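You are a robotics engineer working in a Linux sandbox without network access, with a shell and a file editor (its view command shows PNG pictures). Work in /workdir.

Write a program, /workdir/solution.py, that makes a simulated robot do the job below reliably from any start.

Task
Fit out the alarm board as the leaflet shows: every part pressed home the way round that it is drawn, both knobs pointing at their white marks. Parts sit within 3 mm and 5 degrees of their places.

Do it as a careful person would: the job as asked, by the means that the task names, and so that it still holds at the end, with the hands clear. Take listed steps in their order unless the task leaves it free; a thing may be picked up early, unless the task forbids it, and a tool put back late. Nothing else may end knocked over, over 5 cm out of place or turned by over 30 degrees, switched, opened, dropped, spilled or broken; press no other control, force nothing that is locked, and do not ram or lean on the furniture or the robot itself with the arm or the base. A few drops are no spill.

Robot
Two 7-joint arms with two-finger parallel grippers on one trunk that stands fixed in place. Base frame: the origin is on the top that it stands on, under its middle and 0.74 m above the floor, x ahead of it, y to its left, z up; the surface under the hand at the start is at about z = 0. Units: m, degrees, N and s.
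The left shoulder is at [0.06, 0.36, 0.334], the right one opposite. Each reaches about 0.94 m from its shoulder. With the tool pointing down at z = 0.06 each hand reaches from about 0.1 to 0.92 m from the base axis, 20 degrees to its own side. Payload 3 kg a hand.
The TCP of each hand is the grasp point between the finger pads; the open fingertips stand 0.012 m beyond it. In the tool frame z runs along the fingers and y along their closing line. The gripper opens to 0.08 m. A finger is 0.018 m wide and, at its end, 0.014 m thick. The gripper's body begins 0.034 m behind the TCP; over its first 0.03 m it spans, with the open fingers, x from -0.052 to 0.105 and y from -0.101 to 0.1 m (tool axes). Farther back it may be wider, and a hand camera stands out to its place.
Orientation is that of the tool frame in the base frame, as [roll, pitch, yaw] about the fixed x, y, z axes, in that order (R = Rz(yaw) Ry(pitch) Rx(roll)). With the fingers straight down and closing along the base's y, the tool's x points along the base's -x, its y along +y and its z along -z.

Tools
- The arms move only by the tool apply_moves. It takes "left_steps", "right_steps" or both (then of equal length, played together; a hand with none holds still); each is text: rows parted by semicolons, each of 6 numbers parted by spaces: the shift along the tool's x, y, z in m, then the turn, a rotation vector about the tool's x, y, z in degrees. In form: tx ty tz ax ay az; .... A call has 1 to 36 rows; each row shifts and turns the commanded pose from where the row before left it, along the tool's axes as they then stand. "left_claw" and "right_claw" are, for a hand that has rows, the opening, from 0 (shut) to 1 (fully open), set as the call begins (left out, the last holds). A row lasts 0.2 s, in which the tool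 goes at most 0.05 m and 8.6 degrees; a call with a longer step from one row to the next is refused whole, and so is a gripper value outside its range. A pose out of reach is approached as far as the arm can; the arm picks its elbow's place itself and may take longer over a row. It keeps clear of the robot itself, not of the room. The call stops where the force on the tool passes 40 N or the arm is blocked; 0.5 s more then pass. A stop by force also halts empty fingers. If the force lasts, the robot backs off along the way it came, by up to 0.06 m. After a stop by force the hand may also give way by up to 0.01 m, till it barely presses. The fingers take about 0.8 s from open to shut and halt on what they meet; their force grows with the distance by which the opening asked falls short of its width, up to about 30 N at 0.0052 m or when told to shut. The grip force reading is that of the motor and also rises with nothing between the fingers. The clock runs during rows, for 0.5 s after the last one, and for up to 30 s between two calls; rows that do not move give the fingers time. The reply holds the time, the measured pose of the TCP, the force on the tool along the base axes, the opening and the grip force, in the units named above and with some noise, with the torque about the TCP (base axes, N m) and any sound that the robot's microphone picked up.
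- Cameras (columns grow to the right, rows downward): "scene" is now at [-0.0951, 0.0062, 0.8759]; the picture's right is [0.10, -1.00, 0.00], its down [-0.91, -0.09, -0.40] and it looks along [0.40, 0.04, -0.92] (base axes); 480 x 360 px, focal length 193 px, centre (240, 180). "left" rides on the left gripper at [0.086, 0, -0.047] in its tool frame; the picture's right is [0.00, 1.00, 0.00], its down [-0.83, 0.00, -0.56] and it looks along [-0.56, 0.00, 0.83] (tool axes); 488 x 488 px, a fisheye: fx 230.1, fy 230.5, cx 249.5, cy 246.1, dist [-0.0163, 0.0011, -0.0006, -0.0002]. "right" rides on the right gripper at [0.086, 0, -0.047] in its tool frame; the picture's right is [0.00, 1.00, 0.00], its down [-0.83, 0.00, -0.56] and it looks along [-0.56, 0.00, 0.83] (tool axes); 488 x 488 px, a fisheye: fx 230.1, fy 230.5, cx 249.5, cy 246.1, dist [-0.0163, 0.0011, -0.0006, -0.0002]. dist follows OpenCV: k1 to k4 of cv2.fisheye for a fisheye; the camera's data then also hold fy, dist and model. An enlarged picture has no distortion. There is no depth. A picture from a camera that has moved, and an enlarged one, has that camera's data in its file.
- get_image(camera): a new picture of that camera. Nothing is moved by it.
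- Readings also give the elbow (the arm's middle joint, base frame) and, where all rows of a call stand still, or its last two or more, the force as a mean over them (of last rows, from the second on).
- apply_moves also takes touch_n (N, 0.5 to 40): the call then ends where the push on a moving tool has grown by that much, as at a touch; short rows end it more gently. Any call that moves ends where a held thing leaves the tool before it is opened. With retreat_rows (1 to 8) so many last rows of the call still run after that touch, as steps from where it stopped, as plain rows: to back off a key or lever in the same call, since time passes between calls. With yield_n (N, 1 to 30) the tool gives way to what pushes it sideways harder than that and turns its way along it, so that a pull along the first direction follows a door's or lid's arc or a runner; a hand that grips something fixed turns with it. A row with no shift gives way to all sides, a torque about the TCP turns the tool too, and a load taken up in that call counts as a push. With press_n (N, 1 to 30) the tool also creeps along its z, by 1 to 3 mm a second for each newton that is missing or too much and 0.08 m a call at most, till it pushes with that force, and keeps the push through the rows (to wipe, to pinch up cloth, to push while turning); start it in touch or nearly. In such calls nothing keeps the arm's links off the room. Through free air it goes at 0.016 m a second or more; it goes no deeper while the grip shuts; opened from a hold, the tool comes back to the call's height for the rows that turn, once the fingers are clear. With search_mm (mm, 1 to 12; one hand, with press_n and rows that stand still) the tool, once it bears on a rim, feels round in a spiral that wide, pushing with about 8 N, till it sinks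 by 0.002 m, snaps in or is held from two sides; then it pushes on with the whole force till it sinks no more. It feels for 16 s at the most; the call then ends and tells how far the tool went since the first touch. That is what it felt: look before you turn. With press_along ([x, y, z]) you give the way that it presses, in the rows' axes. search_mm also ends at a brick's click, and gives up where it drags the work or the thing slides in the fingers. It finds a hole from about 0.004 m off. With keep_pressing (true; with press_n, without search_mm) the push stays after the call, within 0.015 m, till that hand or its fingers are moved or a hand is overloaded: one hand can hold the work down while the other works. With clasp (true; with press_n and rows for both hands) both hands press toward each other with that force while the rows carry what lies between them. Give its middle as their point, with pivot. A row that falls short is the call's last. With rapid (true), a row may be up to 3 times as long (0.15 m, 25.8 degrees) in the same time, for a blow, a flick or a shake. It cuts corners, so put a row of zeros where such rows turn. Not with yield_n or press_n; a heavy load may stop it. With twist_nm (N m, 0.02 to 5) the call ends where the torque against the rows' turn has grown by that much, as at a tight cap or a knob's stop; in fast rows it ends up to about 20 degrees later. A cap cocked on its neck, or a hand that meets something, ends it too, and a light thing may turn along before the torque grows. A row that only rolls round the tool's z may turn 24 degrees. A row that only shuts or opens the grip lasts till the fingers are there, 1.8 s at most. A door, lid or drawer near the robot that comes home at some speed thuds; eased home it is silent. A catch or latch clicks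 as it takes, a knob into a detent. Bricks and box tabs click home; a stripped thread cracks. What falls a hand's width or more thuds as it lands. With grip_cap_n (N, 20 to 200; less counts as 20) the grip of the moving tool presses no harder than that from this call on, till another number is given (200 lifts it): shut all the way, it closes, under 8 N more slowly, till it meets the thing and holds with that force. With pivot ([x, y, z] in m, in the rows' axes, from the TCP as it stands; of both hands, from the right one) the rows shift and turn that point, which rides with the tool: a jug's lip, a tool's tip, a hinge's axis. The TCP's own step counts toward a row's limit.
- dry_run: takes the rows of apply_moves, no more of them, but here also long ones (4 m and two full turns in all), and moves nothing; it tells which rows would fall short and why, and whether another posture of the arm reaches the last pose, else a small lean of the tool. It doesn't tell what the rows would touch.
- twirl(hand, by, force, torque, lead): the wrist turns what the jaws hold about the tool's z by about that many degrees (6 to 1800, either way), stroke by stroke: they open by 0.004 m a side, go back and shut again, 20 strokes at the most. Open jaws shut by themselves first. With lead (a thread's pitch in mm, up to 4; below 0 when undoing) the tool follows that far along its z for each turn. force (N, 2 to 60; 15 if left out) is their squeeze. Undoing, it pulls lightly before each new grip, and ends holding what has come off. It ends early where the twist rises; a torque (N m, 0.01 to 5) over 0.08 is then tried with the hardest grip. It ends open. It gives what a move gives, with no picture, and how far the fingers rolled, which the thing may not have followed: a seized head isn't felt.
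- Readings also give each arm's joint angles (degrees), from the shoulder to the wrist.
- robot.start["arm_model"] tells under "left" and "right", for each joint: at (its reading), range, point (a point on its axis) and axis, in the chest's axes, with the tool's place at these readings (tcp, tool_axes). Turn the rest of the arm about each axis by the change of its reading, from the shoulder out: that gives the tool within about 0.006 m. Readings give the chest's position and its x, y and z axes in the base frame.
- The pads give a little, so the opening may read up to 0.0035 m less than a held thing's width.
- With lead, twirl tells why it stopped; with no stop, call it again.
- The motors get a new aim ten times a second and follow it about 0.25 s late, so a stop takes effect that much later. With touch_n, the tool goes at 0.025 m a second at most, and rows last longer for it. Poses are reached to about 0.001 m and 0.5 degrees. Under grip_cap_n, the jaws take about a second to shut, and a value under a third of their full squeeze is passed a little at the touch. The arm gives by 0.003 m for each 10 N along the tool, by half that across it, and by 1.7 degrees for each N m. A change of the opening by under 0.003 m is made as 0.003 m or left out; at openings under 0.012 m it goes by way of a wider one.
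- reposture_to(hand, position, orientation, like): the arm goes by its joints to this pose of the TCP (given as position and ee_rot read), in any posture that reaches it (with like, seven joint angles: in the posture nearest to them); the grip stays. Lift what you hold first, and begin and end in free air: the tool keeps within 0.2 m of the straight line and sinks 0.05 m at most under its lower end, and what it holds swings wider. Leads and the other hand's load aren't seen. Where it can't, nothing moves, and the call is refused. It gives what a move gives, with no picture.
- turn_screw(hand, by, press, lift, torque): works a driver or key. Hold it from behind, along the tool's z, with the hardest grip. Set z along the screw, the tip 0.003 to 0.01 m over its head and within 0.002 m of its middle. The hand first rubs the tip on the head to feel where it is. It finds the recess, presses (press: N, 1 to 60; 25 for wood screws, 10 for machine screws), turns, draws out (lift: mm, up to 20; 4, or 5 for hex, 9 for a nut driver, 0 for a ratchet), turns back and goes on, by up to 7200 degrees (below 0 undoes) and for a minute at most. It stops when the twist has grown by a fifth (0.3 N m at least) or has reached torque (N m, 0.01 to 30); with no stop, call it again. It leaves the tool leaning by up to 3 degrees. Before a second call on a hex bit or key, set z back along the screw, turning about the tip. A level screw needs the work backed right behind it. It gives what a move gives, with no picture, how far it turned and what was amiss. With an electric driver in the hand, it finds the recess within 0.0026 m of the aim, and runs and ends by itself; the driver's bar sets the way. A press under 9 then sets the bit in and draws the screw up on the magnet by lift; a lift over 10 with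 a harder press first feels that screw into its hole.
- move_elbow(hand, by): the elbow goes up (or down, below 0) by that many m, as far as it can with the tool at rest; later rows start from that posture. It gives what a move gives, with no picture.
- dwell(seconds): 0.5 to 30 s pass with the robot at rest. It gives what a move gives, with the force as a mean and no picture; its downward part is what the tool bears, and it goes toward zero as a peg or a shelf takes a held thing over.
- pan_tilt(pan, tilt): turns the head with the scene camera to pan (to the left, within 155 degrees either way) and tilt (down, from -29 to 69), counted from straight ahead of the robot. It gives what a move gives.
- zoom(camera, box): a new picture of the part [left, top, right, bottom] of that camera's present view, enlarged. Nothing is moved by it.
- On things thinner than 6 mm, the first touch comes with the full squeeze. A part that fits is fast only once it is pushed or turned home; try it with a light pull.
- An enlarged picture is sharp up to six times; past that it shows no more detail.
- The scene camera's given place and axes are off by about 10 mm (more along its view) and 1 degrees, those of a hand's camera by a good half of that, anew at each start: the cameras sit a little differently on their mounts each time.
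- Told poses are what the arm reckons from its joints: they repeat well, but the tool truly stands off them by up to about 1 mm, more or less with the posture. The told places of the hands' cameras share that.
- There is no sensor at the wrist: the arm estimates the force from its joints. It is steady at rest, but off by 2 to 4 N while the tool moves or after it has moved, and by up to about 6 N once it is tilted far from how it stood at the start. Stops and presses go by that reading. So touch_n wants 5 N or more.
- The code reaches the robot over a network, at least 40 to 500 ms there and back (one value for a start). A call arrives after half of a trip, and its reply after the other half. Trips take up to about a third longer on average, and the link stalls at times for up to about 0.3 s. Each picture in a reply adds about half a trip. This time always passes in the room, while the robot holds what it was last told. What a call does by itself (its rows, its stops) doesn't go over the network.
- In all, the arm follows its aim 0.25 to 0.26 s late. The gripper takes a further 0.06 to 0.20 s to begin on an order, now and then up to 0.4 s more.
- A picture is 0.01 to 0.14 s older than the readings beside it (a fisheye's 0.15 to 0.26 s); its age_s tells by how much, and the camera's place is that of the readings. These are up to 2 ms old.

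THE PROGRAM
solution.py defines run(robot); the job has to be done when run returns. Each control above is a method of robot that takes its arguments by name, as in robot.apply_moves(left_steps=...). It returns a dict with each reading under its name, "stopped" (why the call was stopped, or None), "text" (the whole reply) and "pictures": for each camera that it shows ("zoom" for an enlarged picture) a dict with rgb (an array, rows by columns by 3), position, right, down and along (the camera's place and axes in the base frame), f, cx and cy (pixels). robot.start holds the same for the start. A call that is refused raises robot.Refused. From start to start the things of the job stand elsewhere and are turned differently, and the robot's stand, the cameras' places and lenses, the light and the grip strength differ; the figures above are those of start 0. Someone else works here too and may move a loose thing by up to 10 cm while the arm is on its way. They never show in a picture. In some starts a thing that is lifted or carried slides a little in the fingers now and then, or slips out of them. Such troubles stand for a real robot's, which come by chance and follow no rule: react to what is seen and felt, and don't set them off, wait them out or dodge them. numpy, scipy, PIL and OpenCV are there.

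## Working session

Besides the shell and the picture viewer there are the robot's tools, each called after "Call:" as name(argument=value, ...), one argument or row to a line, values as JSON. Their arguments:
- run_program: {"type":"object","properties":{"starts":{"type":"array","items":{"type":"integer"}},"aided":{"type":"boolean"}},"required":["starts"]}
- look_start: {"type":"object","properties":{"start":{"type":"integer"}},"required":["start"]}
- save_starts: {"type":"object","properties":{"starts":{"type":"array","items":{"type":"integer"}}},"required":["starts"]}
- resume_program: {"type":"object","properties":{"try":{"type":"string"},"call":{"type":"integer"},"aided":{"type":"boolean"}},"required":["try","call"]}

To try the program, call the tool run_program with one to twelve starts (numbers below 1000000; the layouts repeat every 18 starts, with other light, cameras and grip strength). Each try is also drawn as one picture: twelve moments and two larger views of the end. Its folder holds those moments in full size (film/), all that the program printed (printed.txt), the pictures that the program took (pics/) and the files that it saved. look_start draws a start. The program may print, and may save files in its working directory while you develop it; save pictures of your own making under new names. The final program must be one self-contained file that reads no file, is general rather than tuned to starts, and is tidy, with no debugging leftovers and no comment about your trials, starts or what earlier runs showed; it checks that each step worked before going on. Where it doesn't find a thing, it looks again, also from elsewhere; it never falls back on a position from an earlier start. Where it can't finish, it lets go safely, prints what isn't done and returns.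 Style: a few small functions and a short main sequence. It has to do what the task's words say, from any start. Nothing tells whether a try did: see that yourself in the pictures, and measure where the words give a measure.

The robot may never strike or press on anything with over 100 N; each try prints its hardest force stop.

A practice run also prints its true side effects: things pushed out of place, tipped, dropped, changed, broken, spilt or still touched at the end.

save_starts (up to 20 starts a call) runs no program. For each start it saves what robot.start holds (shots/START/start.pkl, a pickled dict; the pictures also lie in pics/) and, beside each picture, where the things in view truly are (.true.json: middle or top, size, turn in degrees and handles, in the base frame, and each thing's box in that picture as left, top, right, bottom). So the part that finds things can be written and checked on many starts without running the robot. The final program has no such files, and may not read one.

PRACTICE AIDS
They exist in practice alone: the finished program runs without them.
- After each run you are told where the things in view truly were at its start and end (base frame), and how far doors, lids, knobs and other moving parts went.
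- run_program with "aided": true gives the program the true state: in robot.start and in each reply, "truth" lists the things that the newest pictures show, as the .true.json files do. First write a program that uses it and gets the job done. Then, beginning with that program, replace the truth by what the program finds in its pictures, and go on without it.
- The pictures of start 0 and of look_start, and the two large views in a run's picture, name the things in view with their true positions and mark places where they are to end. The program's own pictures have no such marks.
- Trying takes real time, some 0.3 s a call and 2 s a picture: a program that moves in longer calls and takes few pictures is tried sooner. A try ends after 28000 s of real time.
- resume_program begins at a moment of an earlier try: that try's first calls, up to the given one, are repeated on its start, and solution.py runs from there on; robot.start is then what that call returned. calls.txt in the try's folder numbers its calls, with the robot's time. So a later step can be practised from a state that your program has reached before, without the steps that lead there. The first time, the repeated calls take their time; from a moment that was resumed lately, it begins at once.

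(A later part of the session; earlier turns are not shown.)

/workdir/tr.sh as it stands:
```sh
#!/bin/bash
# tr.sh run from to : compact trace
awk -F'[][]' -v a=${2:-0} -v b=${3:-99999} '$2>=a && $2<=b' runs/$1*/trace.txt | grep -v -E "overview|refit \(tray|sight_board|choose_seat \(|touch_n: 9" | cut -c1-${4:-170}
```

Call:
run_program(
  starts=[216,217,218,219,220,221,230,233],
  aided=true,
)

```text
start 216: the program ran to its end; ended at 3109 s after 1872 calls; force stops 1, the hardest at 40 N; side effects: none; picture: runs/030_start216/film.png
truly, at the start (base frame, m): alarm board middle [0.271, 0.023, 0.016], turned 16.0 degrees; memory chip middle [0.337, 0.282, 0.011], turned 8.0 degrees; controller module middle [0.328, 0.233, 0.014], turned -90.0 degrees; blue relay middle [0.31, 0.364, 0.014], turned 30.0 degrees; round siren middle [0.325, -0.199, 0.017], turned -35.0 degrees; display module middle [0.398, 0.256, 0.014], turned -90.0 degrees; motion sensor middle [0.406, -0.139, 0.019], turned 168.0 degrees; smoke sensor middle [0.392, -0.21, 0.017], turned -82.0 degrees; green terminal block middle [0.42, -0.081, 0.008], turned 137.0 degrees; pointer knob middle [0.244, 0.283, 0.013], turned -166.0 degrees; pointer knob middle [0.21, 0.234, 0.013], turned 105.0 degrees; green key top middle [0.273, -0.307, 0.011], turned -105.0 degrees; alarm leaflet middle [0.607, 0.057, 0.133], turned -93.0 degrees; beige parts tray middle [0.328, 0.285, 0.007], turned -90.0 degrees; orange t-shirt middle [0.375, 0.566, 0.007], its own corners (two of the hem, then the upper outer ends) [[0.237, 0.434, 0.011], [0.512, 0.433, 0.011], [0.422, 0.542, 0.005], [0.328, 0.544, 0.005]], the middle of its top edge [0.375, 0.455, 0.006], 44% lying open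; grey parts tray middle [0.349, -0.229, 0.007], turned -90.0 degrees
truly, at the end (base frame, m): alarm board middle [0.27, 0.023, 0.016], turned 15.0 degrees; memory chip middle [0.259, 0.018, 0.021], turned 16.0 degrees; controller module middle [0.205, 0.003, 0.023], turned 15.0 degrees; blue relay middle [0.302, 0.03, 0.027], turned -164.0 degrees; round siren middle [0.342, 0.041, 0.027], turned 16.0 degrees; display module middle [0.208, 0.051, 0.023], turned 16.0 degrees; motion sensor middle [0.281, 0.074, 0.029], turned 16.0 degrees; smoke sensor middle [0.329, 0.087, 0.027], turned 15.0 degrees; green terminal block middle [0.365, 0.001, 0.027], turned 15.0 degrees; pointer knob middle [0.244, -0.032, 0.029], turned 15.0 degrees; pointer knob middle [0.207, -0.042, 0.029], turned 14.0 degrees; red key top middle [0.276, -0.023, 0.025], turned 15.0 degrees; yellow key top middle [0.305, -0.015, 0.025], turned 16.0 degrees; green key top middle [0.334, -0.007, 0.025], turned -165.0 degrees
[138] Trying again: let fall on purpose
[287] Trying again: let fall on purpose
[491] Trying again: let fall on purpose
[577] Trying again: let fall on purpose
[711] Trying again: the motion sensor is not where it was
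[859] Trying again: let fall on purpose
[895] Trying again: the left arm found no way
[926] Trying again: the right arm found no way
[956] Trying again: the left arm found no way
[1144] Trying again: let fall on purpose
[1294] Trying again: let fall on purpose
[1412] Trying again: let fall on purpose
[1573] Trying again: let fall on purpose
[1704] Trying again: the green key is not where it was
[1872] All parts are home.
calls 1872 clock 3108.7 real 3539 cpu 705 ['465528']

start 217: the program ran to its end; ended at 3032 s after 1816 calls; force stops 2, the hardest at 40 N; side effects: none; picture: runs/030_start217/film.png
truly, at the start (base frame, m): alarm board middle [0.312, 0.139, 0.016], turned 96.0 degrees; memory chip middle [0.29, 0.384, 0.011], turned 98.0 degrees; controller module middle [0.355, 0.338, 0.014], turned -90.0 degrees; blue relay middle [0.29, 0.446, 0.014], turned -145.0 degrees; round siren middle [0.309, -0.101, 0.017], turned -121.0 degrees; display module middle [0.425, 0.36, 0.014], turned -90.0 degrees; motion sensor middle [0.393, -0.034, 0.019], turned 14.0 degrees; smoke sensor middle [0.425, -0.155, 0.018], turned -90.0 degrees; green terminal block middle [0.394, -0.092, 0.013], turned 162.0 degrees; pointer knob middle [0.24, 0.486, 0.013], turned 114.0 degrees; pointer knob middle [0.267, 0.316, 0.013], turned -4.0 degrees; red key top middle [0.275, -0.063, 0.011], turned -162.0 degrees; yellow key top middle [0.23, -0.202, 0.011], turned 112.0 degrees; green key top middle [0.201, -0.144, 0.006], turned 116.0 degrees; alarm leaflet middle [0.623, 0.052, 0.133], turned -89.0 degrees; beige parts tray middle [0.355, 0.39, 0.007], turned -90.0 degrees
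truly, at the end (base frame, m): alarm board middle [0.31, 0.138, 0.016], turned 95.0 degrees; memory chip middle [0.313, 0.126, 0.021], turned 95.0 degrees; controller module middle [0.318, 0.07, 0.023], turned 95.0 degrees; blue relay middle [0.309, 0.171, 0.027], turned 95.0 degrees; round siren middle [0.306, 0.212, 0.027], turned -83.0 degrees; display module middle [0.271, 0.082, 0.023], turned 94.0 degrees; motion sensor middle [0.262, 0.158, 0.029], turned 95.0 degrees; smoke sensor middle [0.258, 0.207, 0.027], turned 95.0 degrees; green terminal block middle [0.348, 0.227, 0.027], turned 95.0 degrees; pointer knob middle [0.359, 0.102, 0.029], turned 96.0 degrees; pointer knob middle [0.362, 0.064, 0.029], turned 96.0 degrees; red key top middle [0.356, 0.136, 0.025], turned -85.0 degrees; yellow key top middle [0.354, 0.166, 0.025], turned -176.0 degrees; green key top middle [0.351, 0.195, 0.025], turned -85.0 degrees
[242] Trying again: let fall on purpose
[447] Trying again: let fall on purpose
[605] Trying again: let fall on purpose
[685] Trying again: let fall on purpose
[802] Trying again: let fall on purpose
[960] Trying again: let fall on purpose
[1234] Trying again: let fall on purpose
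[1420] Trying again: let fall on purpose
[1536] Trying again: let fall on purpose
[1570] Trying again: the green key is not where it was
[1605] Trying again: the green key is not where it was
[1639] Trying again: the green key is not where it was
[1673] Trying again: the green key is not where it was
[1708] Trying again: the green key is not where it was
[1816] All parts are home.
calls 1816 clock 3032.2 real 3507 cpu 795 ['448468']

start 218: the program ran to its end; ended at 2568 s after 1586 calls; force stops 4, the hardest at 40 N; side effects: none; picture: runs/030_start218/film.png
truly, at the start (base frame, m): alarm board middle [0.335, -0.08, 0.016], turned -88.0 degrees; memory chip middle [0.297, 0.149, 0.011], turned -163.0 degrees; controller module middle [0.469, 0.269, 0.013], turned 146.0 degrees; blue relay middle [0.315, 0.07, 0.012], turned -15.0 degrees; round siren middle [0.321, -0.275, 0.017], turned -113.0 degrees; display module middle [0.425, 0.16, 0.014], turned -90.0 degrees; motion sensor middle [0.407, -0.275, 0.019], turned 0.0 degrees; smoke sensor middle [0.425, -0.355, 0.018], turned -90.0 degrees; green terminal block middle [0.407, -0.315, 0.013], turned -68.0 degrees; yellow key top middle [0.252, -0.367, 0.011], turned -59.0 degrees; green key top middle [0.285, -0.275, 0.011], turned -90.0 degrees; alarm leaflet middle [0.62, -0.063, 0.133], turned -91.0 degrees; grey parts tray middle [0.355, -0.33, 0.007], turned -90.0 degrees; yellow duster middle [0.328, -0.593, 0.016], its own corners [[0.415, -0.551, 0.001], [0.434, -0.631, 0.013], [0.223, -0.604, 0.001], [0.283, -0.521, 0.002]], 30% lying open; beige parts tray middle [0.355, 0.19, 0.007], turned -90.0 degrees
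truly, at the end (base frame, m): alarm board middle [0.266, -0.077, 0.016], turned -85.0 degrees; memory chip middle [0.263, -0.065, 0.022], turned -85.0 degrees; controller module middle [0.259, -0.01, 0.023], turned -85.0 degrees; blue relay middle [0.267, -0.11, 0.027], turned 95.0 degrees; round siren middle [0.271, -0.151, 0.027], turned -85.0 degrees; display module middle [0.306, -0.022, 0.024], turned -85.0 degrees; motion sensor middle [0.314, -0.097, 0.029], turned -85.0 degrees; smoke sensor middle [0.319, -0.147, 0.027], turned -85.0 degrees; green terminal block middle [0.228, -0.167, 0.027], turned -85.0 degrees; pointer knob middle [0.217, -0.041, 0.029], turned -85.0 degrees; pointer knob middle [0.214, -0.004, 0.029], turned -84.0 degrees; red key top middle [0.22, -0.075, 0.025], turned -85.0 degrees; yellow key top middle [0.223, -0.105, 0.025], turned -175.0 degrees; green key top middle [0.225, -0.135, 0.025], turned -85.0 degrees
[29] Trying again: the views of the board do not agree
[294] Trying again: let fall on purpose
[446] Trying again: let fall on purpose
[494] Trying again: the left arm was stopped on its way
[644] Trying again: let fall on purpose
[735] Trying again: let fall on purpose
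[891] Trying again: let fall on purpose
[954] Trying again: the left arm was stopped on its way
[1286] Trying again: let fall on purpose
[1414] Trying again: let fall on purpose
[1586] All parts are home.
calls 1586 clock 2568.2 real 3078 cpu 585 ['475972']

start 219: the program ran to its end; ended at 2751 s after 1738 calls; force stops 2, the hardest at 40 N; side effects: none; picture: runs/030_start219/film.png
truly, at the start (base frame, m): alarm board middle [0.334, 0.016, 0.016], turned -81.0 degrees; memory chip middle [0.294, 0.362, 0.011], turned -68.0 degrees; controller module middle [0.339, 0.28, 0.014], turned -126.0 degrees; blue relay middle [0.521, 0.293, 0.009], turned 137.0 degrees; round siren middle [0.357, -0.141, 0.017], turned 22.0 degrees; display module middle [0.428, 0.208, 0.014], turned -124.0 degrees; motion sensor middle [0.425, -0.175, 0.02], turned -90.0 degrees; smoke sensor middle [0.396, -0.226, 0.017], turned -95.0 degrees; green terminal block middle [0.327, -0.254, 0.013], turned 18.0 degrees; alarm leaflet middle [0.631, 0.002, 0.133], turned -90.0 degrees; grey parts tray middle [0.355, -0.23, 0.007], turned -90.0 degrees; beige parts tray middle [0.355, 0.29, 0.007], turned -90.0 degrees
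truly, at the end (base frame, m): alarm board middle [0.33, 0.015, 0.016], turned -81.0 degrees; memory chip middle [0.326, 0.027, 0.021], turned -82.0 degrees; controller module middle [0.318, 0.083, 0.023], turned -81.0 degrees; blue relay middle [0.333, -0.018, 0.027], turned -81.0 degrees; round siren middle [0.339, -0.058, 0.027], turned 99.0 degrees; display module middle [0.366, 0.073, 0.023], turned -82.0 degrees; motion sensor middle [0.379, -0.002, 0.029], turned -81.0 degrees; smoke sensor middle [0.386, -0.051, 0.027], turned -81.0 degrees; green terminal block middle [0.297, -0.076, 0.027], turned -81.0 degrees; pointer knob middle [0.273, 0.086, 0.029], turned -83.0 degrees; pointer knob middle [0.278, 0.048, 0.029], turned -81.0 degrees; red key top middle [0.283, 0.015, 0.025], turned -172.0 degrees; yellow key top middle [0.288, -0.015, 0.025], turned -81.0 degrees; green key top middle [0.292, -0.045, 0.025], turned -81.0 degrees
[112] Trying again: the right hand did not get through
[374] Trying again: the right hand did not get through
[421] Trying again: the left arm was stopped on its way
[510] Trying again: let fall on purpose
[711] Trying again: let fall on purpose
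[762] Trying again: the left arm was stopped on its way
[935] Trying again: let fall on purpose
[1097] Trying again: the right arm was stopped on its way
[1149] Trying again: the right arm was stopped on its way
[1391] Trying again: let fall on purpose
[1431] Trying again: no hand gets at the yellow key
[1468] Trying again: no hand gets at the yellow key
[1505] Trying again: no hand gets at the yellow key
[1738] All parts are home.
calls 1738 clock 2751.1 real 3151 cpu 566 ['502732']

start 220: the program ran to its end; ended at 3788 s after 2097 calls; force stops 2, the hardest at 40 N; side effects: none; picture: runs/030_start220/film.png
truly, at the start (base frame, m): alarm board middle [0.257, 0.02, 0.016], turned -28.0 degrees; memory chip middle [0.458, 0.351, 0.011], turned -108.0 degrees; controller module middle [0.343, 0.362, 0.013], turned -142.0 degrees; blue relay middle [0.306, 0.286, 0.014], turned -135.0 degrees; round siren middle [0.331, -0.181, 0.017], turned 167.0 degrees; display module middle [0.447, 0.217, 0.014], turned -79.0 degrees; motion sensor middle [0.418, -0.093, 0.014], turned 67.0 degrees; smoke sensor middle [0.425, -0.255, 0.018], turned -90.0 degrees; green terminal block middle [0.327, -0.25, 0.013], turned -177.0 degrees; pointer knob middle [0.272, 0.199, 0.013], turned 25.0 degrees; beige parts tray middle [0.351, 0.285, 0.007], turned -90.0 degrees; alarm leaflet middle [0.628, 0.074, 0.133], turned -89.0 degrees; orange t-shirt middle [0.375, 0.566, 0.007], its own corners (two of the hem, then the upper outer ends) [[0.237, 0.434, 0.011], [0.512, 0.433, 0.011], [0.422, 0.542, 0.005], [0.328, 0.544, 0.005]], the middle of its top edge [0.375, 0.455, 0.006], 44% lying open; grey parts tray middle [0.355, -0.23, 0.007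], turned -90.0 degrees
truly, at the end (base frame, m): alarm board middle [0.256, 0.021, 0.016], turned -28.0 degrees; memory chip middle [0.244, 0.025, 0.021], turned -28.0 degrees; controller module middle [0.194, 0.051, 0.023], turned -28.0 degrees; blue relay middle [0.284, 0.003, 0.027], turned -28.0 degrees; display module middle [0.531, -0.501, 0.008], turned 108.0 degrees; motion sensor middle [0.298, 0.05, 0.029], turned -29.0 degrees; pointer knob middle [0.165, 0.017, 0.029], turned -29.0 degrees; pointer knob middle [0.199, -0.001, 0.029], turned -28.0 degrees; red key top middle [0.229, -0.017, 0.025], turned -28.0 degrees; green key top middle [0.185, 0.018, 0.02], turned 111.0 degrees; beige parts tray middle [0.351, 0.285, 0.007], turned -90.0 degrees; grey parts tray middle [0.355, -0.23, 0.007], turned -90.0 degrees; alarm leaflet middle [0.628, 0.074, 0.133], turned -89.0 degrees
[147] Trying again: let fall on purpose
[358] Trying again: let fall on purpose
[521] Trying again: let fall on purpose
[621] Trying again: the right hand did not get through
[927] Trying again: let fall on purpose
[1042] Trying again: let fall on purpose
[1193] Trying again: let fall on purpose
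[1440] Trying again: let fall on purpose
[1604] Trying again: let fall on purpose
[1655] Trying again: no hand gets at the green key
[1705] Trying again: no hand gets at the green key
[1734] Trying again: no hand gets at the green key
[1768] Trying again: the green key is not where it was
[1819] Trying again: no hand gets at the green key
[1851] Trying again: the green key is not where it was
[1900] Trying again: no hand gets at the green key
[1950] Trying again: no hand gets at the green key
[1997] Trying again: no hand gets at the green key
[2045] Trying again: no hand gets at the green key
[2097] Trying again: the green key is not where it was
t_out
    part.done = part.done or persist(job, 12, advance, part)
                             ~~~~~~~^^^^^^^^^^^^^^^^^^^^^^^^
  File "solution.py", line 1830, in persist
    print("Trying again:", trouble)
    ~~~~~^^^^^^^^^^^^^^^^^^^^^^^^^^
  File "solution.py", line 1892, in print
    if STATE['prints'] == 12 and 'Trying' in str(a[0]): raise KeyError('too many troubles')
                                                        ^^^^^^^^^^^^^^^^^^^^^^^^^^^^^^^^^^^
KeyError: 'too many troubles'

calls 2097 clock 3787.2 real 3947 cpu 911 ['452032']

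start 221: the program ran to its end; ended at 2169 s after 1366 calls; force stops 5, the hardest at 40 N; side effects: none; picture: runs/030_start221/film.png
truly, at the start (base frame, m): alarm board middle [0.319, 0.029, 0.016], turned -109.0 degrees; memory chip middle [0.3, 0.346, 0.011], turned -48.0 degrees; controller module middle [0.383, 0.318, 0.013], turned -91.0 degrees; blue relay middle [0.333, 0.205, 0.014], turned 119.0 degrees; round siren middle [0.334, -0.133, 0.017], turned 14.0 degrees; display module middle [0.425, 0.26, 0.014], turned -90.0 degrees; motion sensor middle [0.413, -0.137, 0.019], turned 83.0 degrees; smoke sensor middle [0.399, -0.231, 0.017], turned -172.0 degrees; green terminal block middle [0.351, -0.2, 0.013], turned -36.0 degrees; pointer knob middle [0.228, 0.279, 0.013], turned -82.0 degrees; green key top middle [0.277, -0.165, 0.011], turned -169.0 degrees; alarm leaflet middle [0.624, 0.07, 0.133], turned -90.0 degrees; beige parts tray middle [0.355, 0.29, 0.007], turned -90.0 degrees; grey parts tray middle [0.355, -0.23, 0.007], turned -90.0 degrees; orange t-shirt middle [0.375, 0.566, 0.007], its own corners (two of the hem, then the upper outer ends) [[0.237, 0.434, 0.011], [0.512, 0.433, 0.011], [0.422, 0.542, 0.005], [0.328, 0.544, 0.005]], the middle of its top edge [0.375, 0.455, 0.006], 44% lying open; yellow duster middle [0.328, -0.493, 0.016], its own corners [[0.414, -0.452, 0.001], [0.434, -0.532, 0.013], [0.223, -0.504, 0.001], [0.283, -0.422, 0.002]], 30% lying open
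truly, at the end (base frame, m): alarm board middle [0.315, 0.024, 0.016], turned -110.0 degrees; memory chip middle [0.317, 0.036, 0.022], turned -110.0 degrees; controller module middle [0.336, 0.088, 0.023], turned -110.0 degrees; blue relay middle [0.302, -0.007, 0.027], turned 70.0 degrees; round siren middle [0.288, -0.045, 0.027], turned 70.0 degrees; display module middle [0.374, 0.058, 0.023], turned -110.0 degrees; motion sensor middle [0.35, -0.014, 0.029], turned -110.0 degrees; smoke sensor middle [0.333, -0.062, 0.027], turned -110.0 degrees; green terminal block middle [0.243, -0.042, 0.027], turned -110.0 degrees; pointer knob middle [0.298, 0.113, 0.029], turned -110.0 degrees; pointer knob middle [0.285, 0.077, 0.029], turned -112.0 degrees; red key top middle [0.274, 0.045, 0.025], turned 160.0 degrees; yellow key top middle [0.264, 0.017, 0.025], turned 160.0 degrees; green key top middle [0.253, -0.012, 0.025], turned 160.0 degrees
[99] Trying again: let fall on purpose
[285] Trying again: the right arm was stopped on its way
[360] Trying again: let fall on purpose
[515] Trying again: let fall on purpose
[718] Trying again: let fall on purpose
[756] Trying again: the fingers missed it
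[974] Trying again: let fall on purpose
[1008] Trying again: the left hand did not get through
[1366] All parts are home.
calls 1366 clock 2168.6 real 2605 cpu 480 ['444320']

start 230: the program ran to its end; ended at 2702 s after 1735 calls; force stops 0; side effects: none; picture: runs/030_start230/film.png
truly, at the start (base frame, m): alarm board middle [0.264, -0.059, 0.016], turned 6.0 degrees; memory chip middle [0.305, 0.131, 0.011], turned -69.0 degrees; controller module middle [0.399, 0.235, 0.014], turned -87.0 degrees; blue relay middle [0.315, 0.274, 0.014], turned -4.0 degrees; round siren middle [0.336, -0.315, 0.017], turned -173.0 degrees; display module middle [0.403, 0.088, 0.014], turned 69.0 degrees; motion sensor middle [0.404, -0.302, 0.019], turned -67.0 degrees; smoke sensor middle [0.425, -0.355, 0.018], turned -90.0 degrees; green terminal block middle [0.355, -0.355, 0.018], turned -90.0 degrees; green key top middle [0.285, -0.275, 0.011], turned -90.0 degrees; alarm leaflet middle [0.618, -0.024, 0.133], turned -91.0 degrees; grey parts tray middle [0.355, -0.33, 0.007], turned -90.0 degrees; beige parts tray middle [0.341, 0.177, 0.007], turned -96.0 degrees; yellow duster middle [0.328, -0.593, 0.016], its own corners [[0.414, -0.552, 0.001], [0.434, -0.632, 0.013], [0.223, -0.604, 0.001], [0.283, -0.522, 0.002]], 30% lying open
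truly, at the end (base frame, m): alarm board middle [0.264, -0.054, 0.016], turned 8.0 degrees; memory chip middle [0.252, -0.058, 0.021], turned 8.0 degrees; controller module middle [0.197, -0.065, 0.023], turned 7.0 degrees; blue relay middle [0.297, -0.052, 0.027], turned 7.0 degrees; round siren middle [0.338, -0.046, 0.027], turned -83.0 degrees; display module middle [0.207, -0.017, 0.023], turned 8.0 degrees; motion sensor middle [0.282, -0.005, 0.029], turned 8.0 degrees; smoke sensor middle [0.331, 0.001, 0.027], turned 8.0 degrees; green terminal block middle [0.355, -0.088, 0.027], turned 7.0 degrees; pointer knob middle [0.231, -0.105, 0.029], turned 8.0 degrees; pointer knob middle [0.193, -0.11, 0.029], turned 8.0 degrees; red key top middle [0.264, -0.101, 0.025], turned 98.0 degrees; yellow key top middle [0.294, -0.097, 0.025], turned 98.0 degrees; green key top middle [0.324, -0.093, 0.025], turned -83.0 degrees
[114] Trying again: let fall on purpose
[192] Trying again: it is not where it was
[245] Trying again: let fall on purpose
[417] Trying again: let fall on purpose
[575] Trying again: let fall on purpose
[775] Trying again: let fall on purpose
[899] Trying again: the left arm was stopped on its way
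[1056] Trying again: let fall on purpose
[1296] Trying again: let fall on purpose
[1489] Trying again: let fall on purpose
[1735] All parts are home.
calls 1735 clock 2702.2 real 3265 cpu 670 ['496808']

start 233: the program ran to its end; ended at 3418 s after 1884 calls; force stops 0; side effects: none; picture: runs/030_start233/film.png
truly, at the start (base frame, m): alarm board middle [0.329, -0.171, 0.016], turned -81.0 degrees; memory chip middle [0.471, 0.163, 0.011], turned 80.0 degrees; controller module middle [0.378, 0.125, 0.013], turned -92.0 degrees; blue relay middle [0.318, -0.002, 0.014], turned 151.0 degrees; round siren middle [0.334, -0.35, 0.017], turned -116.0 degrees; display module middle [0.433, 0.006, 0.014], turned 137.0 degrees; motion sensor middle [0.426, -0.337, 0.019], turned 0.0 degrees; smoke sensor middle [0.332, -0.403, 0.017], turned -63.0 degrees; green terminal block middle [0.406, -0.383, 0.013], turned 95.0 degrees; pointer knob middle [0.283, 0.059, 0.013], turned 66.0 degrees; red key top middle [0.161, -0.503, 0.006], turned -97.0 degrees; yellow key top middle [0.245, -0.511, 0.011], turned 68.0 degrees; green key top middle [0.154, -0.452, 0.006], turned -136.0 degrees; alarm leaflet middle [0.617, -0.104, 0.133], turned -90.0 degrees; grey parts tray middle [0.355, -0.43, 0.007], turned -90.0 degrees; yellow duster middle [0.328, -0.693, 0.016], its own corners [[0.415, -0.651, 0.001], [0.434, -0.731, 0.013], [0.223, -0.704, 0.001], [0.283, -0.621, 0.002]], 30% lying open
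truly, at the end (base frame, m): alarm board middle [0.325, -0.166, 0.016], turned -81.0 degrees; memory chip middle [0.321, -0.155, 0.021], turned -81.0 degrees; controller module middle [0.312, -0.099, 0.023], turned -81.0 degrees; blue relay middle [0.328, -0.199, 0.027], turned -81.0 degrees; round siren middle [0.335, -0.24, 0.027], turned -81.0 degrees; display module middle [0.36, -0.108, 0.023], turned -80.0 degrees; motion sensor middle [0.374, -0.183, 0.029], turned -80.0 degrees; smoke sensor middle [0.382, -0.232, 0.027], turned -80.0 degrees; green terminal block middle [0.293, -0.259, 0.027], turned -81.0 degrees; pointer knob middle [0.267, -0.097, 0.029], turned -80.0 degrees; pointer knob middle [0.273, -0.134, 0.029], turned -80.0 degrees; red key top middle [0.279, -0.168, 0.025], turned 9.0 degrees; yellow key top middle [0.283, -0.197, 0.025], turned 99.0 degrees; green key top middle [0.288, -0.227, 0.025], turned 99.0 degrees
[91] Trying again: it is not where it was
[131] Trying again: let fall on purpose
[324] Trying again: let fall on purpose
[506] Trying again: let fall on purpose
[560] Trying again: the siren is not where it was
[861] Trying again: let fall on purpose
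[1085] Trying again: let fall on purpose
[1205] Trying again: let fall on purpose
[1338] Trying again: let fall on purpose
[1667] Trying again: let fall on purpose
[1700] Trying again: the green key is not where it was
[1732] Trying again: the green key is not where it was
[1884] All parts are home.
calls 1884 clock 3417.4 real 3768 cpu 844 ['437748']
```

```bash
cd /workdir; rm -rf runs/*/pics; ./tr.sh 030_start220 515 930 220 | grep -v "refit\|find_parts" | cut -c1-220 | head -90
```

```text
[515] take_hold ([93], width 70.0) 1s
[518] check_hold (True, [94, 94, 94, 94], [-0.7 0.4 0. ][-0.  0.3 0. ], w 70.0) 0s
[521] DROPPED display [-84.6 13.  0. ]
[521] PRINT Trying again: let fall on purpose
[536] ===== display
[547] locate (0.57, [175.9, 148.6, 10.5])) 7s
[547] settle (display, np.True_, [88, 88, 88, 32, 88, 88, 23, 21, 19, 18, 31, 28], ([175.9, 148.6, 10.5]), up, [-0.0, -0.17, -0.99], yaw -170.9)) 7s
[547] FORCED no grasp
[547] choose_pinch (right, q, [ 46., 26., 28., 131., -25., 29., 14.]), tip, [-10.7,  0.5,  7.9]), y, [0.94, 0.32, -0.06], world 0, w 67.0) 12s
[554] take_hold ([85], width 65.3) 0s
[557] check_hold (True, [91, 91, 91, 91], [ 0.5 0.5 -0.4][ 0. -5.8 -1. ], w 65.3) 0s
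[557] choose_rest ([ 51., 28.,  5., 122., -4., 30., 11.]), [380. , 115.6, 22.8]), slant 0, up 175) 1s
[561] check_hold (True, [93, 93, 93, 93], [0. 0.1 0. ][-0. -0. -0.], w 65.3) 0s
[563]  apply_moves {touch_n: 5} z 22.8 F [-0.3, -0.8, 2.4] 
[565] ===== display
[574] locate (0.71, [370.9, 118.4,  8.3])) 6s
[574] settle (display, np.True_, [93, 93, 93, 31, 93, 93, 33, 29, 31, 30, 7, 8], ([370.9, 118.4,  8.3]), up, [0.0, -0.01, -1.0], yaw 157.8)) 6s
[574] choose_grasp (left, q, [ 49., 10., -10., 161.,  1.,  1., 16.]), tip, [-0.8, 0. , 13.4]), in-part 172, world 8, w 36.0) 1s
[587] take_hold ([90], width 35.0) 1s
[590] check_hold (True, [91, 91, 16, 91], [0.3 0.1 0.2][-0.3 -0.3 -0. ], w 35.0) 0s
[590] choose_seat None 0s
[590] choose_rest ([ 31., 15.,  3., 146., -3., 19., -11.]), [430.2, 99.6, 20. ]), slant 0, up 172) 1s
[593] check_hold (True, [89, 89, 28, 89], [ 0.1 -0.1 0.1][ 0.1 0.1 -0. ], w 35.0) 0s
[595]  apply_moves {touch_n: 5} z 20.2 F [1.3, 1.5, 1.7] 
[597] ===== display
[607] locate (0.66, [430.9, 99.8,  8.7])) 7s
[607] settle (display, np.True_, [95, 95, 25, 20, 95, 95, 33, 25, 27, 23, 5, 6], ([430.9, 99.8,  8.7]), up, [0.0, -0.0, -1.0], yaw 131.8)) 7s
[607] choose_grasp (right, q, [ 75., 34., -23., 116.,  8., 34., 97.]), tip, [-0.8, 0. , 13.4]), in-part 172, world 8, w 36.0) 1s
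[620] take_hold ([95], width 35.0) 1s
[621]  apply_moves {} z 61.0 F [0.1, 0.1, -2.0] stopped in row 5 (right hand): the held thing left the tool; the commanded pose is now the measured one
[621]  arrive off [-0.4 -0.5 9.4][ 0.2 0.2 -0. ] [ 74. 35. -21. 116.  8. 33. 97.]
[621] PRINT Trying again: the right hand did not get through
[636] ===== display
[648] locate (0.61, [426.4, 97.7,  8.4])) 6s
[648] settle (display, np.True_, [94, 94, 94, 23, 94, 94, 29, 25, 26, 21, 7, 7], ([426.4, 97.7,  8.4]), up, [-0.0, -0.0, -1.0], yaw 143.7)) 6s
[648] choose_grasp (right, q, [ 63., 31., -10., 119., -5., 31., 95.]), tip, [-0.8, 0. , 13.4]), in-part 172, world 8, w 36.0) 0s
[658] take_hold ([94], width 35.0) 1s
[661] check_hold (True, [86, 86, 20, 86], [0.3 0.5 0.5][ 0.1 -0.3 -0. ], w 35.0) 0s
[661] choose_seat None 0s
[661] choose_rest ([ 38., 20.,  4., 136., -3., 23., 21.]), [430.5, -20.3, 20.2]), slant 0, up 172) 0s
[665] check_hold (True, [89, 89, 28, 89], [-0.1 -0. -0.1][ 0. -0. -0.], w 35.0) 0s
[667]  apply_moves {touch_n: 5} z 20.4 F [0.0, -0.7, -0.2] stopped in row 7 (right hand): the force on the tool changed by as much as was asked; the commanded pose now lies on the rows lin
[670] ===== display
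[680] locate (0.67, [431. , -19.3,  8.6])) 6s
[680] settle (display, np.True_, [91, 91, 91, 24, 91, 91, 26, 28, 23, 27, 13, 13], ([431. , -19.3,  8.6]), up, [-0.0, 0.0, -1.0], yaw 22.9)) 6s
[680] choose_grasp (left, q, [ 51., 24., -5., 132., -15., 22., 83.]), tip, [ 0.8, -0. , 13.4]), in-part 172, world 8, w 36.0) 0s
[694] take_hold ([92], width 35.0) 1s
[697] check_hold (True, [90, 43, 22, 90], [-0.1 0. -0.1][-0.1 0.3 0.3], w 35.0) 0s
[697] choose_seat None 0s
[697] choose_rest ([ 38., 16.,  1., 145., -20., 78., -7.]), [292.9, 254.9, 45.6]), slant 60, up 112) 1s
[701] check_hold (True, [83, 41, 23, 64], [-4.  0.5 2.6][ 2.8 -0.4 -0.7], w 34.7) 0s
[703]  apply_moves {touch_n: 5} z 51.1 F [3.7, 0.0, 3.2] stopped in row 7 (left hand): the force on the tool changed by as much as was asked; the commanded pose now lies on the rows line
[706] ===== display
[724] locate (0.44, [273.2, 286.5, 13.4])) 6s
[724] settle (display, np.True_, [84, 84, 84, 40, 84, 84, 34, 26, 35, 34, 32, 28], ([273.2, 286.5, 13.4]), up, [-0.01, 0.01, -1.0], yaw -60.0)) 6s
[724] locate (0.24, [252.9, 333.1, 13.1])) 9s
[724] settle (knob, np.True_, [92, 92, 91, 89, 90, 82, 92, 92, 83, 83, 73, 83], ([252.9, 333.1, 13.1]), up, [-0.09, -0.04, 1.0], yaw 90.8)) 9s
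[724] choose_grasp (right, q, [ 60., 41., 12., 102.,  5., 31., -56.]), tip, [-1.2, 0. , 13.4]), in-part 168, world 12, w 36.0) 0s
[732] take_hold ([87], width 35.0) 0s
[735] check_hold (True, [91, 43, 28, 91], [-0.4 0.4 0.3][-0. -0.3 -0. ], w 35.0) 0s
[735] choose_seat None 0s
[735] choose_rest ([ 64., 40., -4., 102., -45., 79., -34.]), [447.4, 45.2, 41.5]), slant 56, up 112) 1s
[739] check_hold (True, [94, 94, 21, 94], [-0. -0.3 0. ][-0.  0.  0.1], w 35.0) 0s
[741]  apply_moves {touch_n: 5} z 41.3 F [2.9, 1.3, 3.2] 
[743] ===== display
[754] locate (0.36, [465.8, 14.2,  7.9])) 7s
[754] settle (display, np.True_, [89, 89, 89, 35, 89, 89, 37, 32, 38, 29, 16, 16], ([465.8, 14.2,  7.9]), up, [0.01, 0.01, -1.0], yaw -60.1)) 7s
[754] choose_grasp (right, q, [ 56., 34., -3., 112., -38., 57., -39.]), tip, [-10.7,  0. ,  9.6]), in-part 144, world 37, w 36.0) 0s
[762] take_hold ([87], width 35.0) 0s
[765] check_hold (True, [86, 86, 86, 86], [ 0.5 0.2 -0. ][-0.3 0.2 -0.2], w 35.0) 0s
[765] choose_seat None 0s
[765] choose_rest ([ 73., 40., -67., 140., 10., 31., 96.]), [ 529.7, -419.2,  57.2]), slant 32, up 112) 1s
[772] check_hold (True, [89, 89, 89, 89], [-0.  0.2 0.3][0.2 0.1 0.3], w 35.0) 0s
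[774]  apply_moves {touch_n: 5} z 57.4 F [1.6, 0.2, 3.0] 
[776] ===== display
[788] locate (0.54, [ 529.9, -426. ,  8.5])) 6s
[788] settle (display, np.True_, [89, 89, 89, 27, 89, 89, 19, 22, 24, 18, 23, 17], ([ 529.9, -426. ,  8.5]), up, [0.0, 0.01, -1.0], yaw -96.7)) 6s
[788] choose_grasp (right, q, [ -19.,  19.,  9., 141.,  13.,  22., -105.]), tip, [-0.8, 0. , 13.4]), in-part 172, world 8, w 36.0) 1s
[795] take_hold ([83], width 35.0) 0s
[798] check_hold (True, [90, 26, 30, 90], [-0.1 0.3 0.5][ 0.4 -0.3 0.3], w 35.0) 0s
[798] choose_seat None 0s
[798] choose_rest ([-11., 16., -4., 144.,  3., 20., 55.]), [ 509.7, -480. ,  20.3]), slant 0, up 172) 1s
[803] check_hold (True, [79, 79, 13, 79], [0. 0.1 0.1][ 0. -0. -0.], w 35.0) 0s
[805]  apply_moves {touch_n: 5} z 20.4 F [-0.8, 0.5, 0.5] stopped in row 7 (right hand): the force on the tool changed by as much as was asked; the commanded pose now lies on the rows lin
[808] ===== display
[818] locate (0.58, [ 510.5, -478.1,  8.4])) 6s
[818] settle (display, np.True_, [90, 90, 90, 27, 90, 90, 32, 31, 27, 22, 11, 11], ([ 510.5, -478.1,  8.4]), up, [0.0, 0.01, -1.0], yaw 108.0)) 6s
[818] choose_grasp (right, q, [ -13.,  18.,  -2., 140.,  17.,  27., -139.]), tip, [ 0.8, -0. , 13.4]), in-part 172, world 8, w 36.0) 1s
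[828] take_hold ([82], width 35.0) 1s
[831] check_hold (True, [91, 25, 21, 91], [-0.  0.2 0.4][-0.3 0.  0. ], w 35.0) 0s
```

View /workdir/runs/030_start220/film.png

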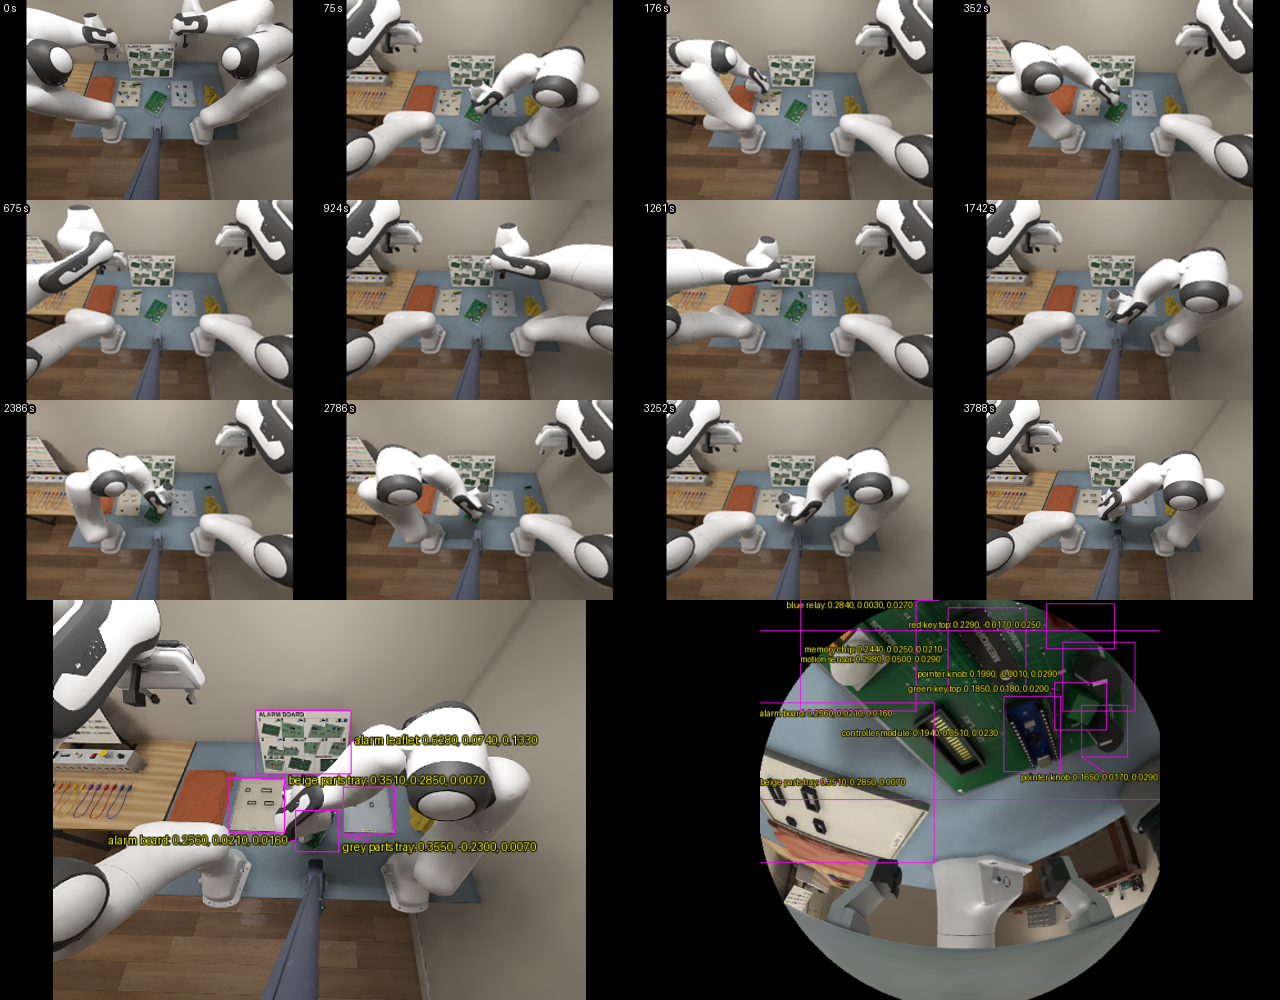

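```bash
cd /workdir; cat psim.py
```

```text
"""ideal-execution planning simulator: python3 psim.py seeds..."""
import sys, pickle, time; sys.path.insert(0, 'src')
from job import *
np.set_printoptions(precision=0, suppress=True, linewidth=200)
S = pickle.load(open('tmp/scenes.pkl', 'rb')); START = pickle.load(open('shots/0/start.pkl', 'rb'))
NAMES = {'memory chip': 'memory', 'controller': 'controller', 'relay': 'relay', 'siren': 'siren', 'display': 'display', 'smoke sensor': 'smoke', 'motion sensor': 'motion', 'terminal block': 'terminal', 'knob': 'knob', 'red key': 'red', 'yellow key': 'yellow key', 'green key': 'green key'}
class R: start = START; Refused = KeyError
def swing(a, q): a.joints = q; a.pose = a.kinematics.forward(q[None])[0][0]; a.count += 1
def slide(a, T):
    o = a.kinematics.postures(T)
    if not len(o): raise Trouble('no ik in slide')
    swing(a, o[((o - a.joints) ** 2).sum(1).argmin()])
Arm.swing = swing; Arm.count = 0
def make(run, rng, scatter=0):
    pic, X, col, g, F, T = S[run]; j = Job.__new__(Job); j.robot = R; w = j.world = World(); j.setbacks = []; j.active = None
    j.arms = [Arm(R, s) for s in ('left', 'right')]
    for a in j.arms: o = a.kinematics.postures(a.parking); swing(a, o[a.kinematics.strain(o).argmin()])
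    w.ground = g.astype(np.float32) / 1000; w.fixtures.update(zip((LEAFLET, BOARD, *TRAYS), F)); used = set()
    dy = next((t['centre'][1] for n, t in T.items() if 'dust' in n), -0.72); wall = int((dy - .128 + 1.1) * 1000); w.ground[:1020, wall:1100] = 0; w.ground[:, :wall] = 2
    w.ground[510:735, wall + 60:wall + 195] = .03
    for p in w.parts:
        n = next((n for n in T if NAMES[p.name] in n and n not in used), None); used.add(n)
        if n is None: p.pose = shift(.16, 0, 0); continue
        t = T[n]; A = turn('z', t['yaw'])
        if t['tilt'] > 45:
            h = t['foot_top_z'][1] - t['foot_top_z'][0]
            c = [A @ upended(u) for u in SIDES[SIDES[:, 2] == 0]]; c = sorted(c, key=lambda A: abs(np.ptp(apply(A, p.shape.corners)[:, 2]) - h) + rng.random() * 1e-4); A = turn('z', 90 * rng.integers(4)) @ c[0]
        p.pose = shift(*t['centre'][:2], t['foot_top_z'][0]) @ resting(p.shape, A)
    if scatter:
        B = w.fixtures.pop(BOARD); ter = w.terrain()
        for _ in range(200):
            a = rng.uniform(0, 7); P = shift(*rng.uniform(.05, .1) * np.array([np.cos(a), np.sin(a), 0])) @ B
            if ter.height(apply(P, grid((0, 0), (.106, .076), .004)), 3).max() < MM: B = P; break
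        w.fixtures[BOARD] = B
    for p in rng.permutation(w.parts)[:scatter]:
        ter = w.terrain(without=p); A = turn('z', rng.uniform(0, 360)) @ frame(p.pose[:3, :3])
        for _ in range(200):
            a = rng.uniform(0, 7); c = p.middle + rng.uniform(.03, .1) * np.array([np.cos(a), np.sin(a), 0]); P = shift(*c[:2]) @ resting(p.shape, A)
            pts = apply(P, p.shape.edges[:, 0]); h = ter.height(pts, 2)
            if np.ptp(h) < MM and h[0] < .006 and c[0] > .1: p.pose = shift(0, 0, h[0]) @ P; break
    return j
def fall(p, T, tool):
    z = apply(T, p.shape.corners)[:, 2].min(); mid = apply(T, p.shape.centre); A = frame(T[:3, :3]); h = lambda A: -apply(A, p.shape.corners - p.shape.centre)[:, 2].min()
    for _ in range(200): A = min([A] + [twist(np.r_[0, 0, 0, s * .01 * tool[:3, 1]]) @ A for s in (-1, 1)], key=h)
    return shift(*mid[:2], z) @ resting(p.shape, A)
def play(j, log):
    w = j.world
    for p in w.parts:
        j.setbacks = []; steps = ''
        for k in range(8):
            try:
                g = choose_grasp(j, p); d = (not g or j.visits(p.middle, .03) > 3) and choose_drag(j, p)
                if d:
                    arm, q, tool, way = d; j.use(arm); arm.width = 0; j.setbacks.append((arm, tool)); arm.travel(q, w.terrain()); slide(arm, raised(way @ tool, LIFT)); w.put(p, way @ p.pose); steps += 'D'; continue
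                if not g: raise Trouble('no grasp, no drag')
                arm, q, grip, span = g
                j.use(arm); arm.width = span + 2 * GAP
                with j.aiming(arm, p.pose @ grip): arm.travel(q, w.terrain()); slide(arm, p.pose @ grip); Q.append(arm.joints)
                arm.part, arm.held, arm.width, p.pose = p, inverse(grip), span - .0007, None
                slide(arm, shift(0, 0, LIFT) @ arm.pose); way = choose_seat(j, arm)
                if way: arm.travel(way[0], w.terrain()); tool = w.seats(p)[way[1]] @ grip
                else: q, tool = choose_rest(j, arm); arm.travel(q, w.terrain()); j.setbacks.append((arm, tool))
                slide(arm, tool); Q.append(arm.joints); w.put(p, tool @ arm.held if way else fall(p, tool @ arm.held, tool)); arm.part = None; slide(arm, raised(tool, LIFT))
                if way: break
                steps += 'R'
            except Trouble as e:
                steps += '[%s %s]' % (p.pose is not None and (p.middle * 1e3, 'up%.0f' % slant(p.pose @ DOWN)), e)
                for a in j.arms: a.part = None
                if p.pose is None or 'no grasp' in str(e): w.put(p, w.seats(p)[0]); break
        else: steps += ' LOOP'; w.put(p, w.seats(p)[0])
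        if steps: log.append('%s:%s' % (p.name[:3], steps))
Q = []
if __name__ == '__main__':
    scatter = int(sys.argv[1])
    for seed in map(int, sys.argv[2:]):
        for run in S:
            rng = np.random.default_rng([seed, int(run[9:])]); j = make(run, rng, scatter); log = []; t = time.time(); play(j, log)
            print(seed, run[4:], j.world.fixtures[BOARD][:2, 3] * 1e3, '%.0fs' % (time.time() - t), '; '.join(log).replace('array', ''), flush=True)
    print(np.degrees(np.percentile(Q, [0, 2, 98, 100], axis=0)))
```

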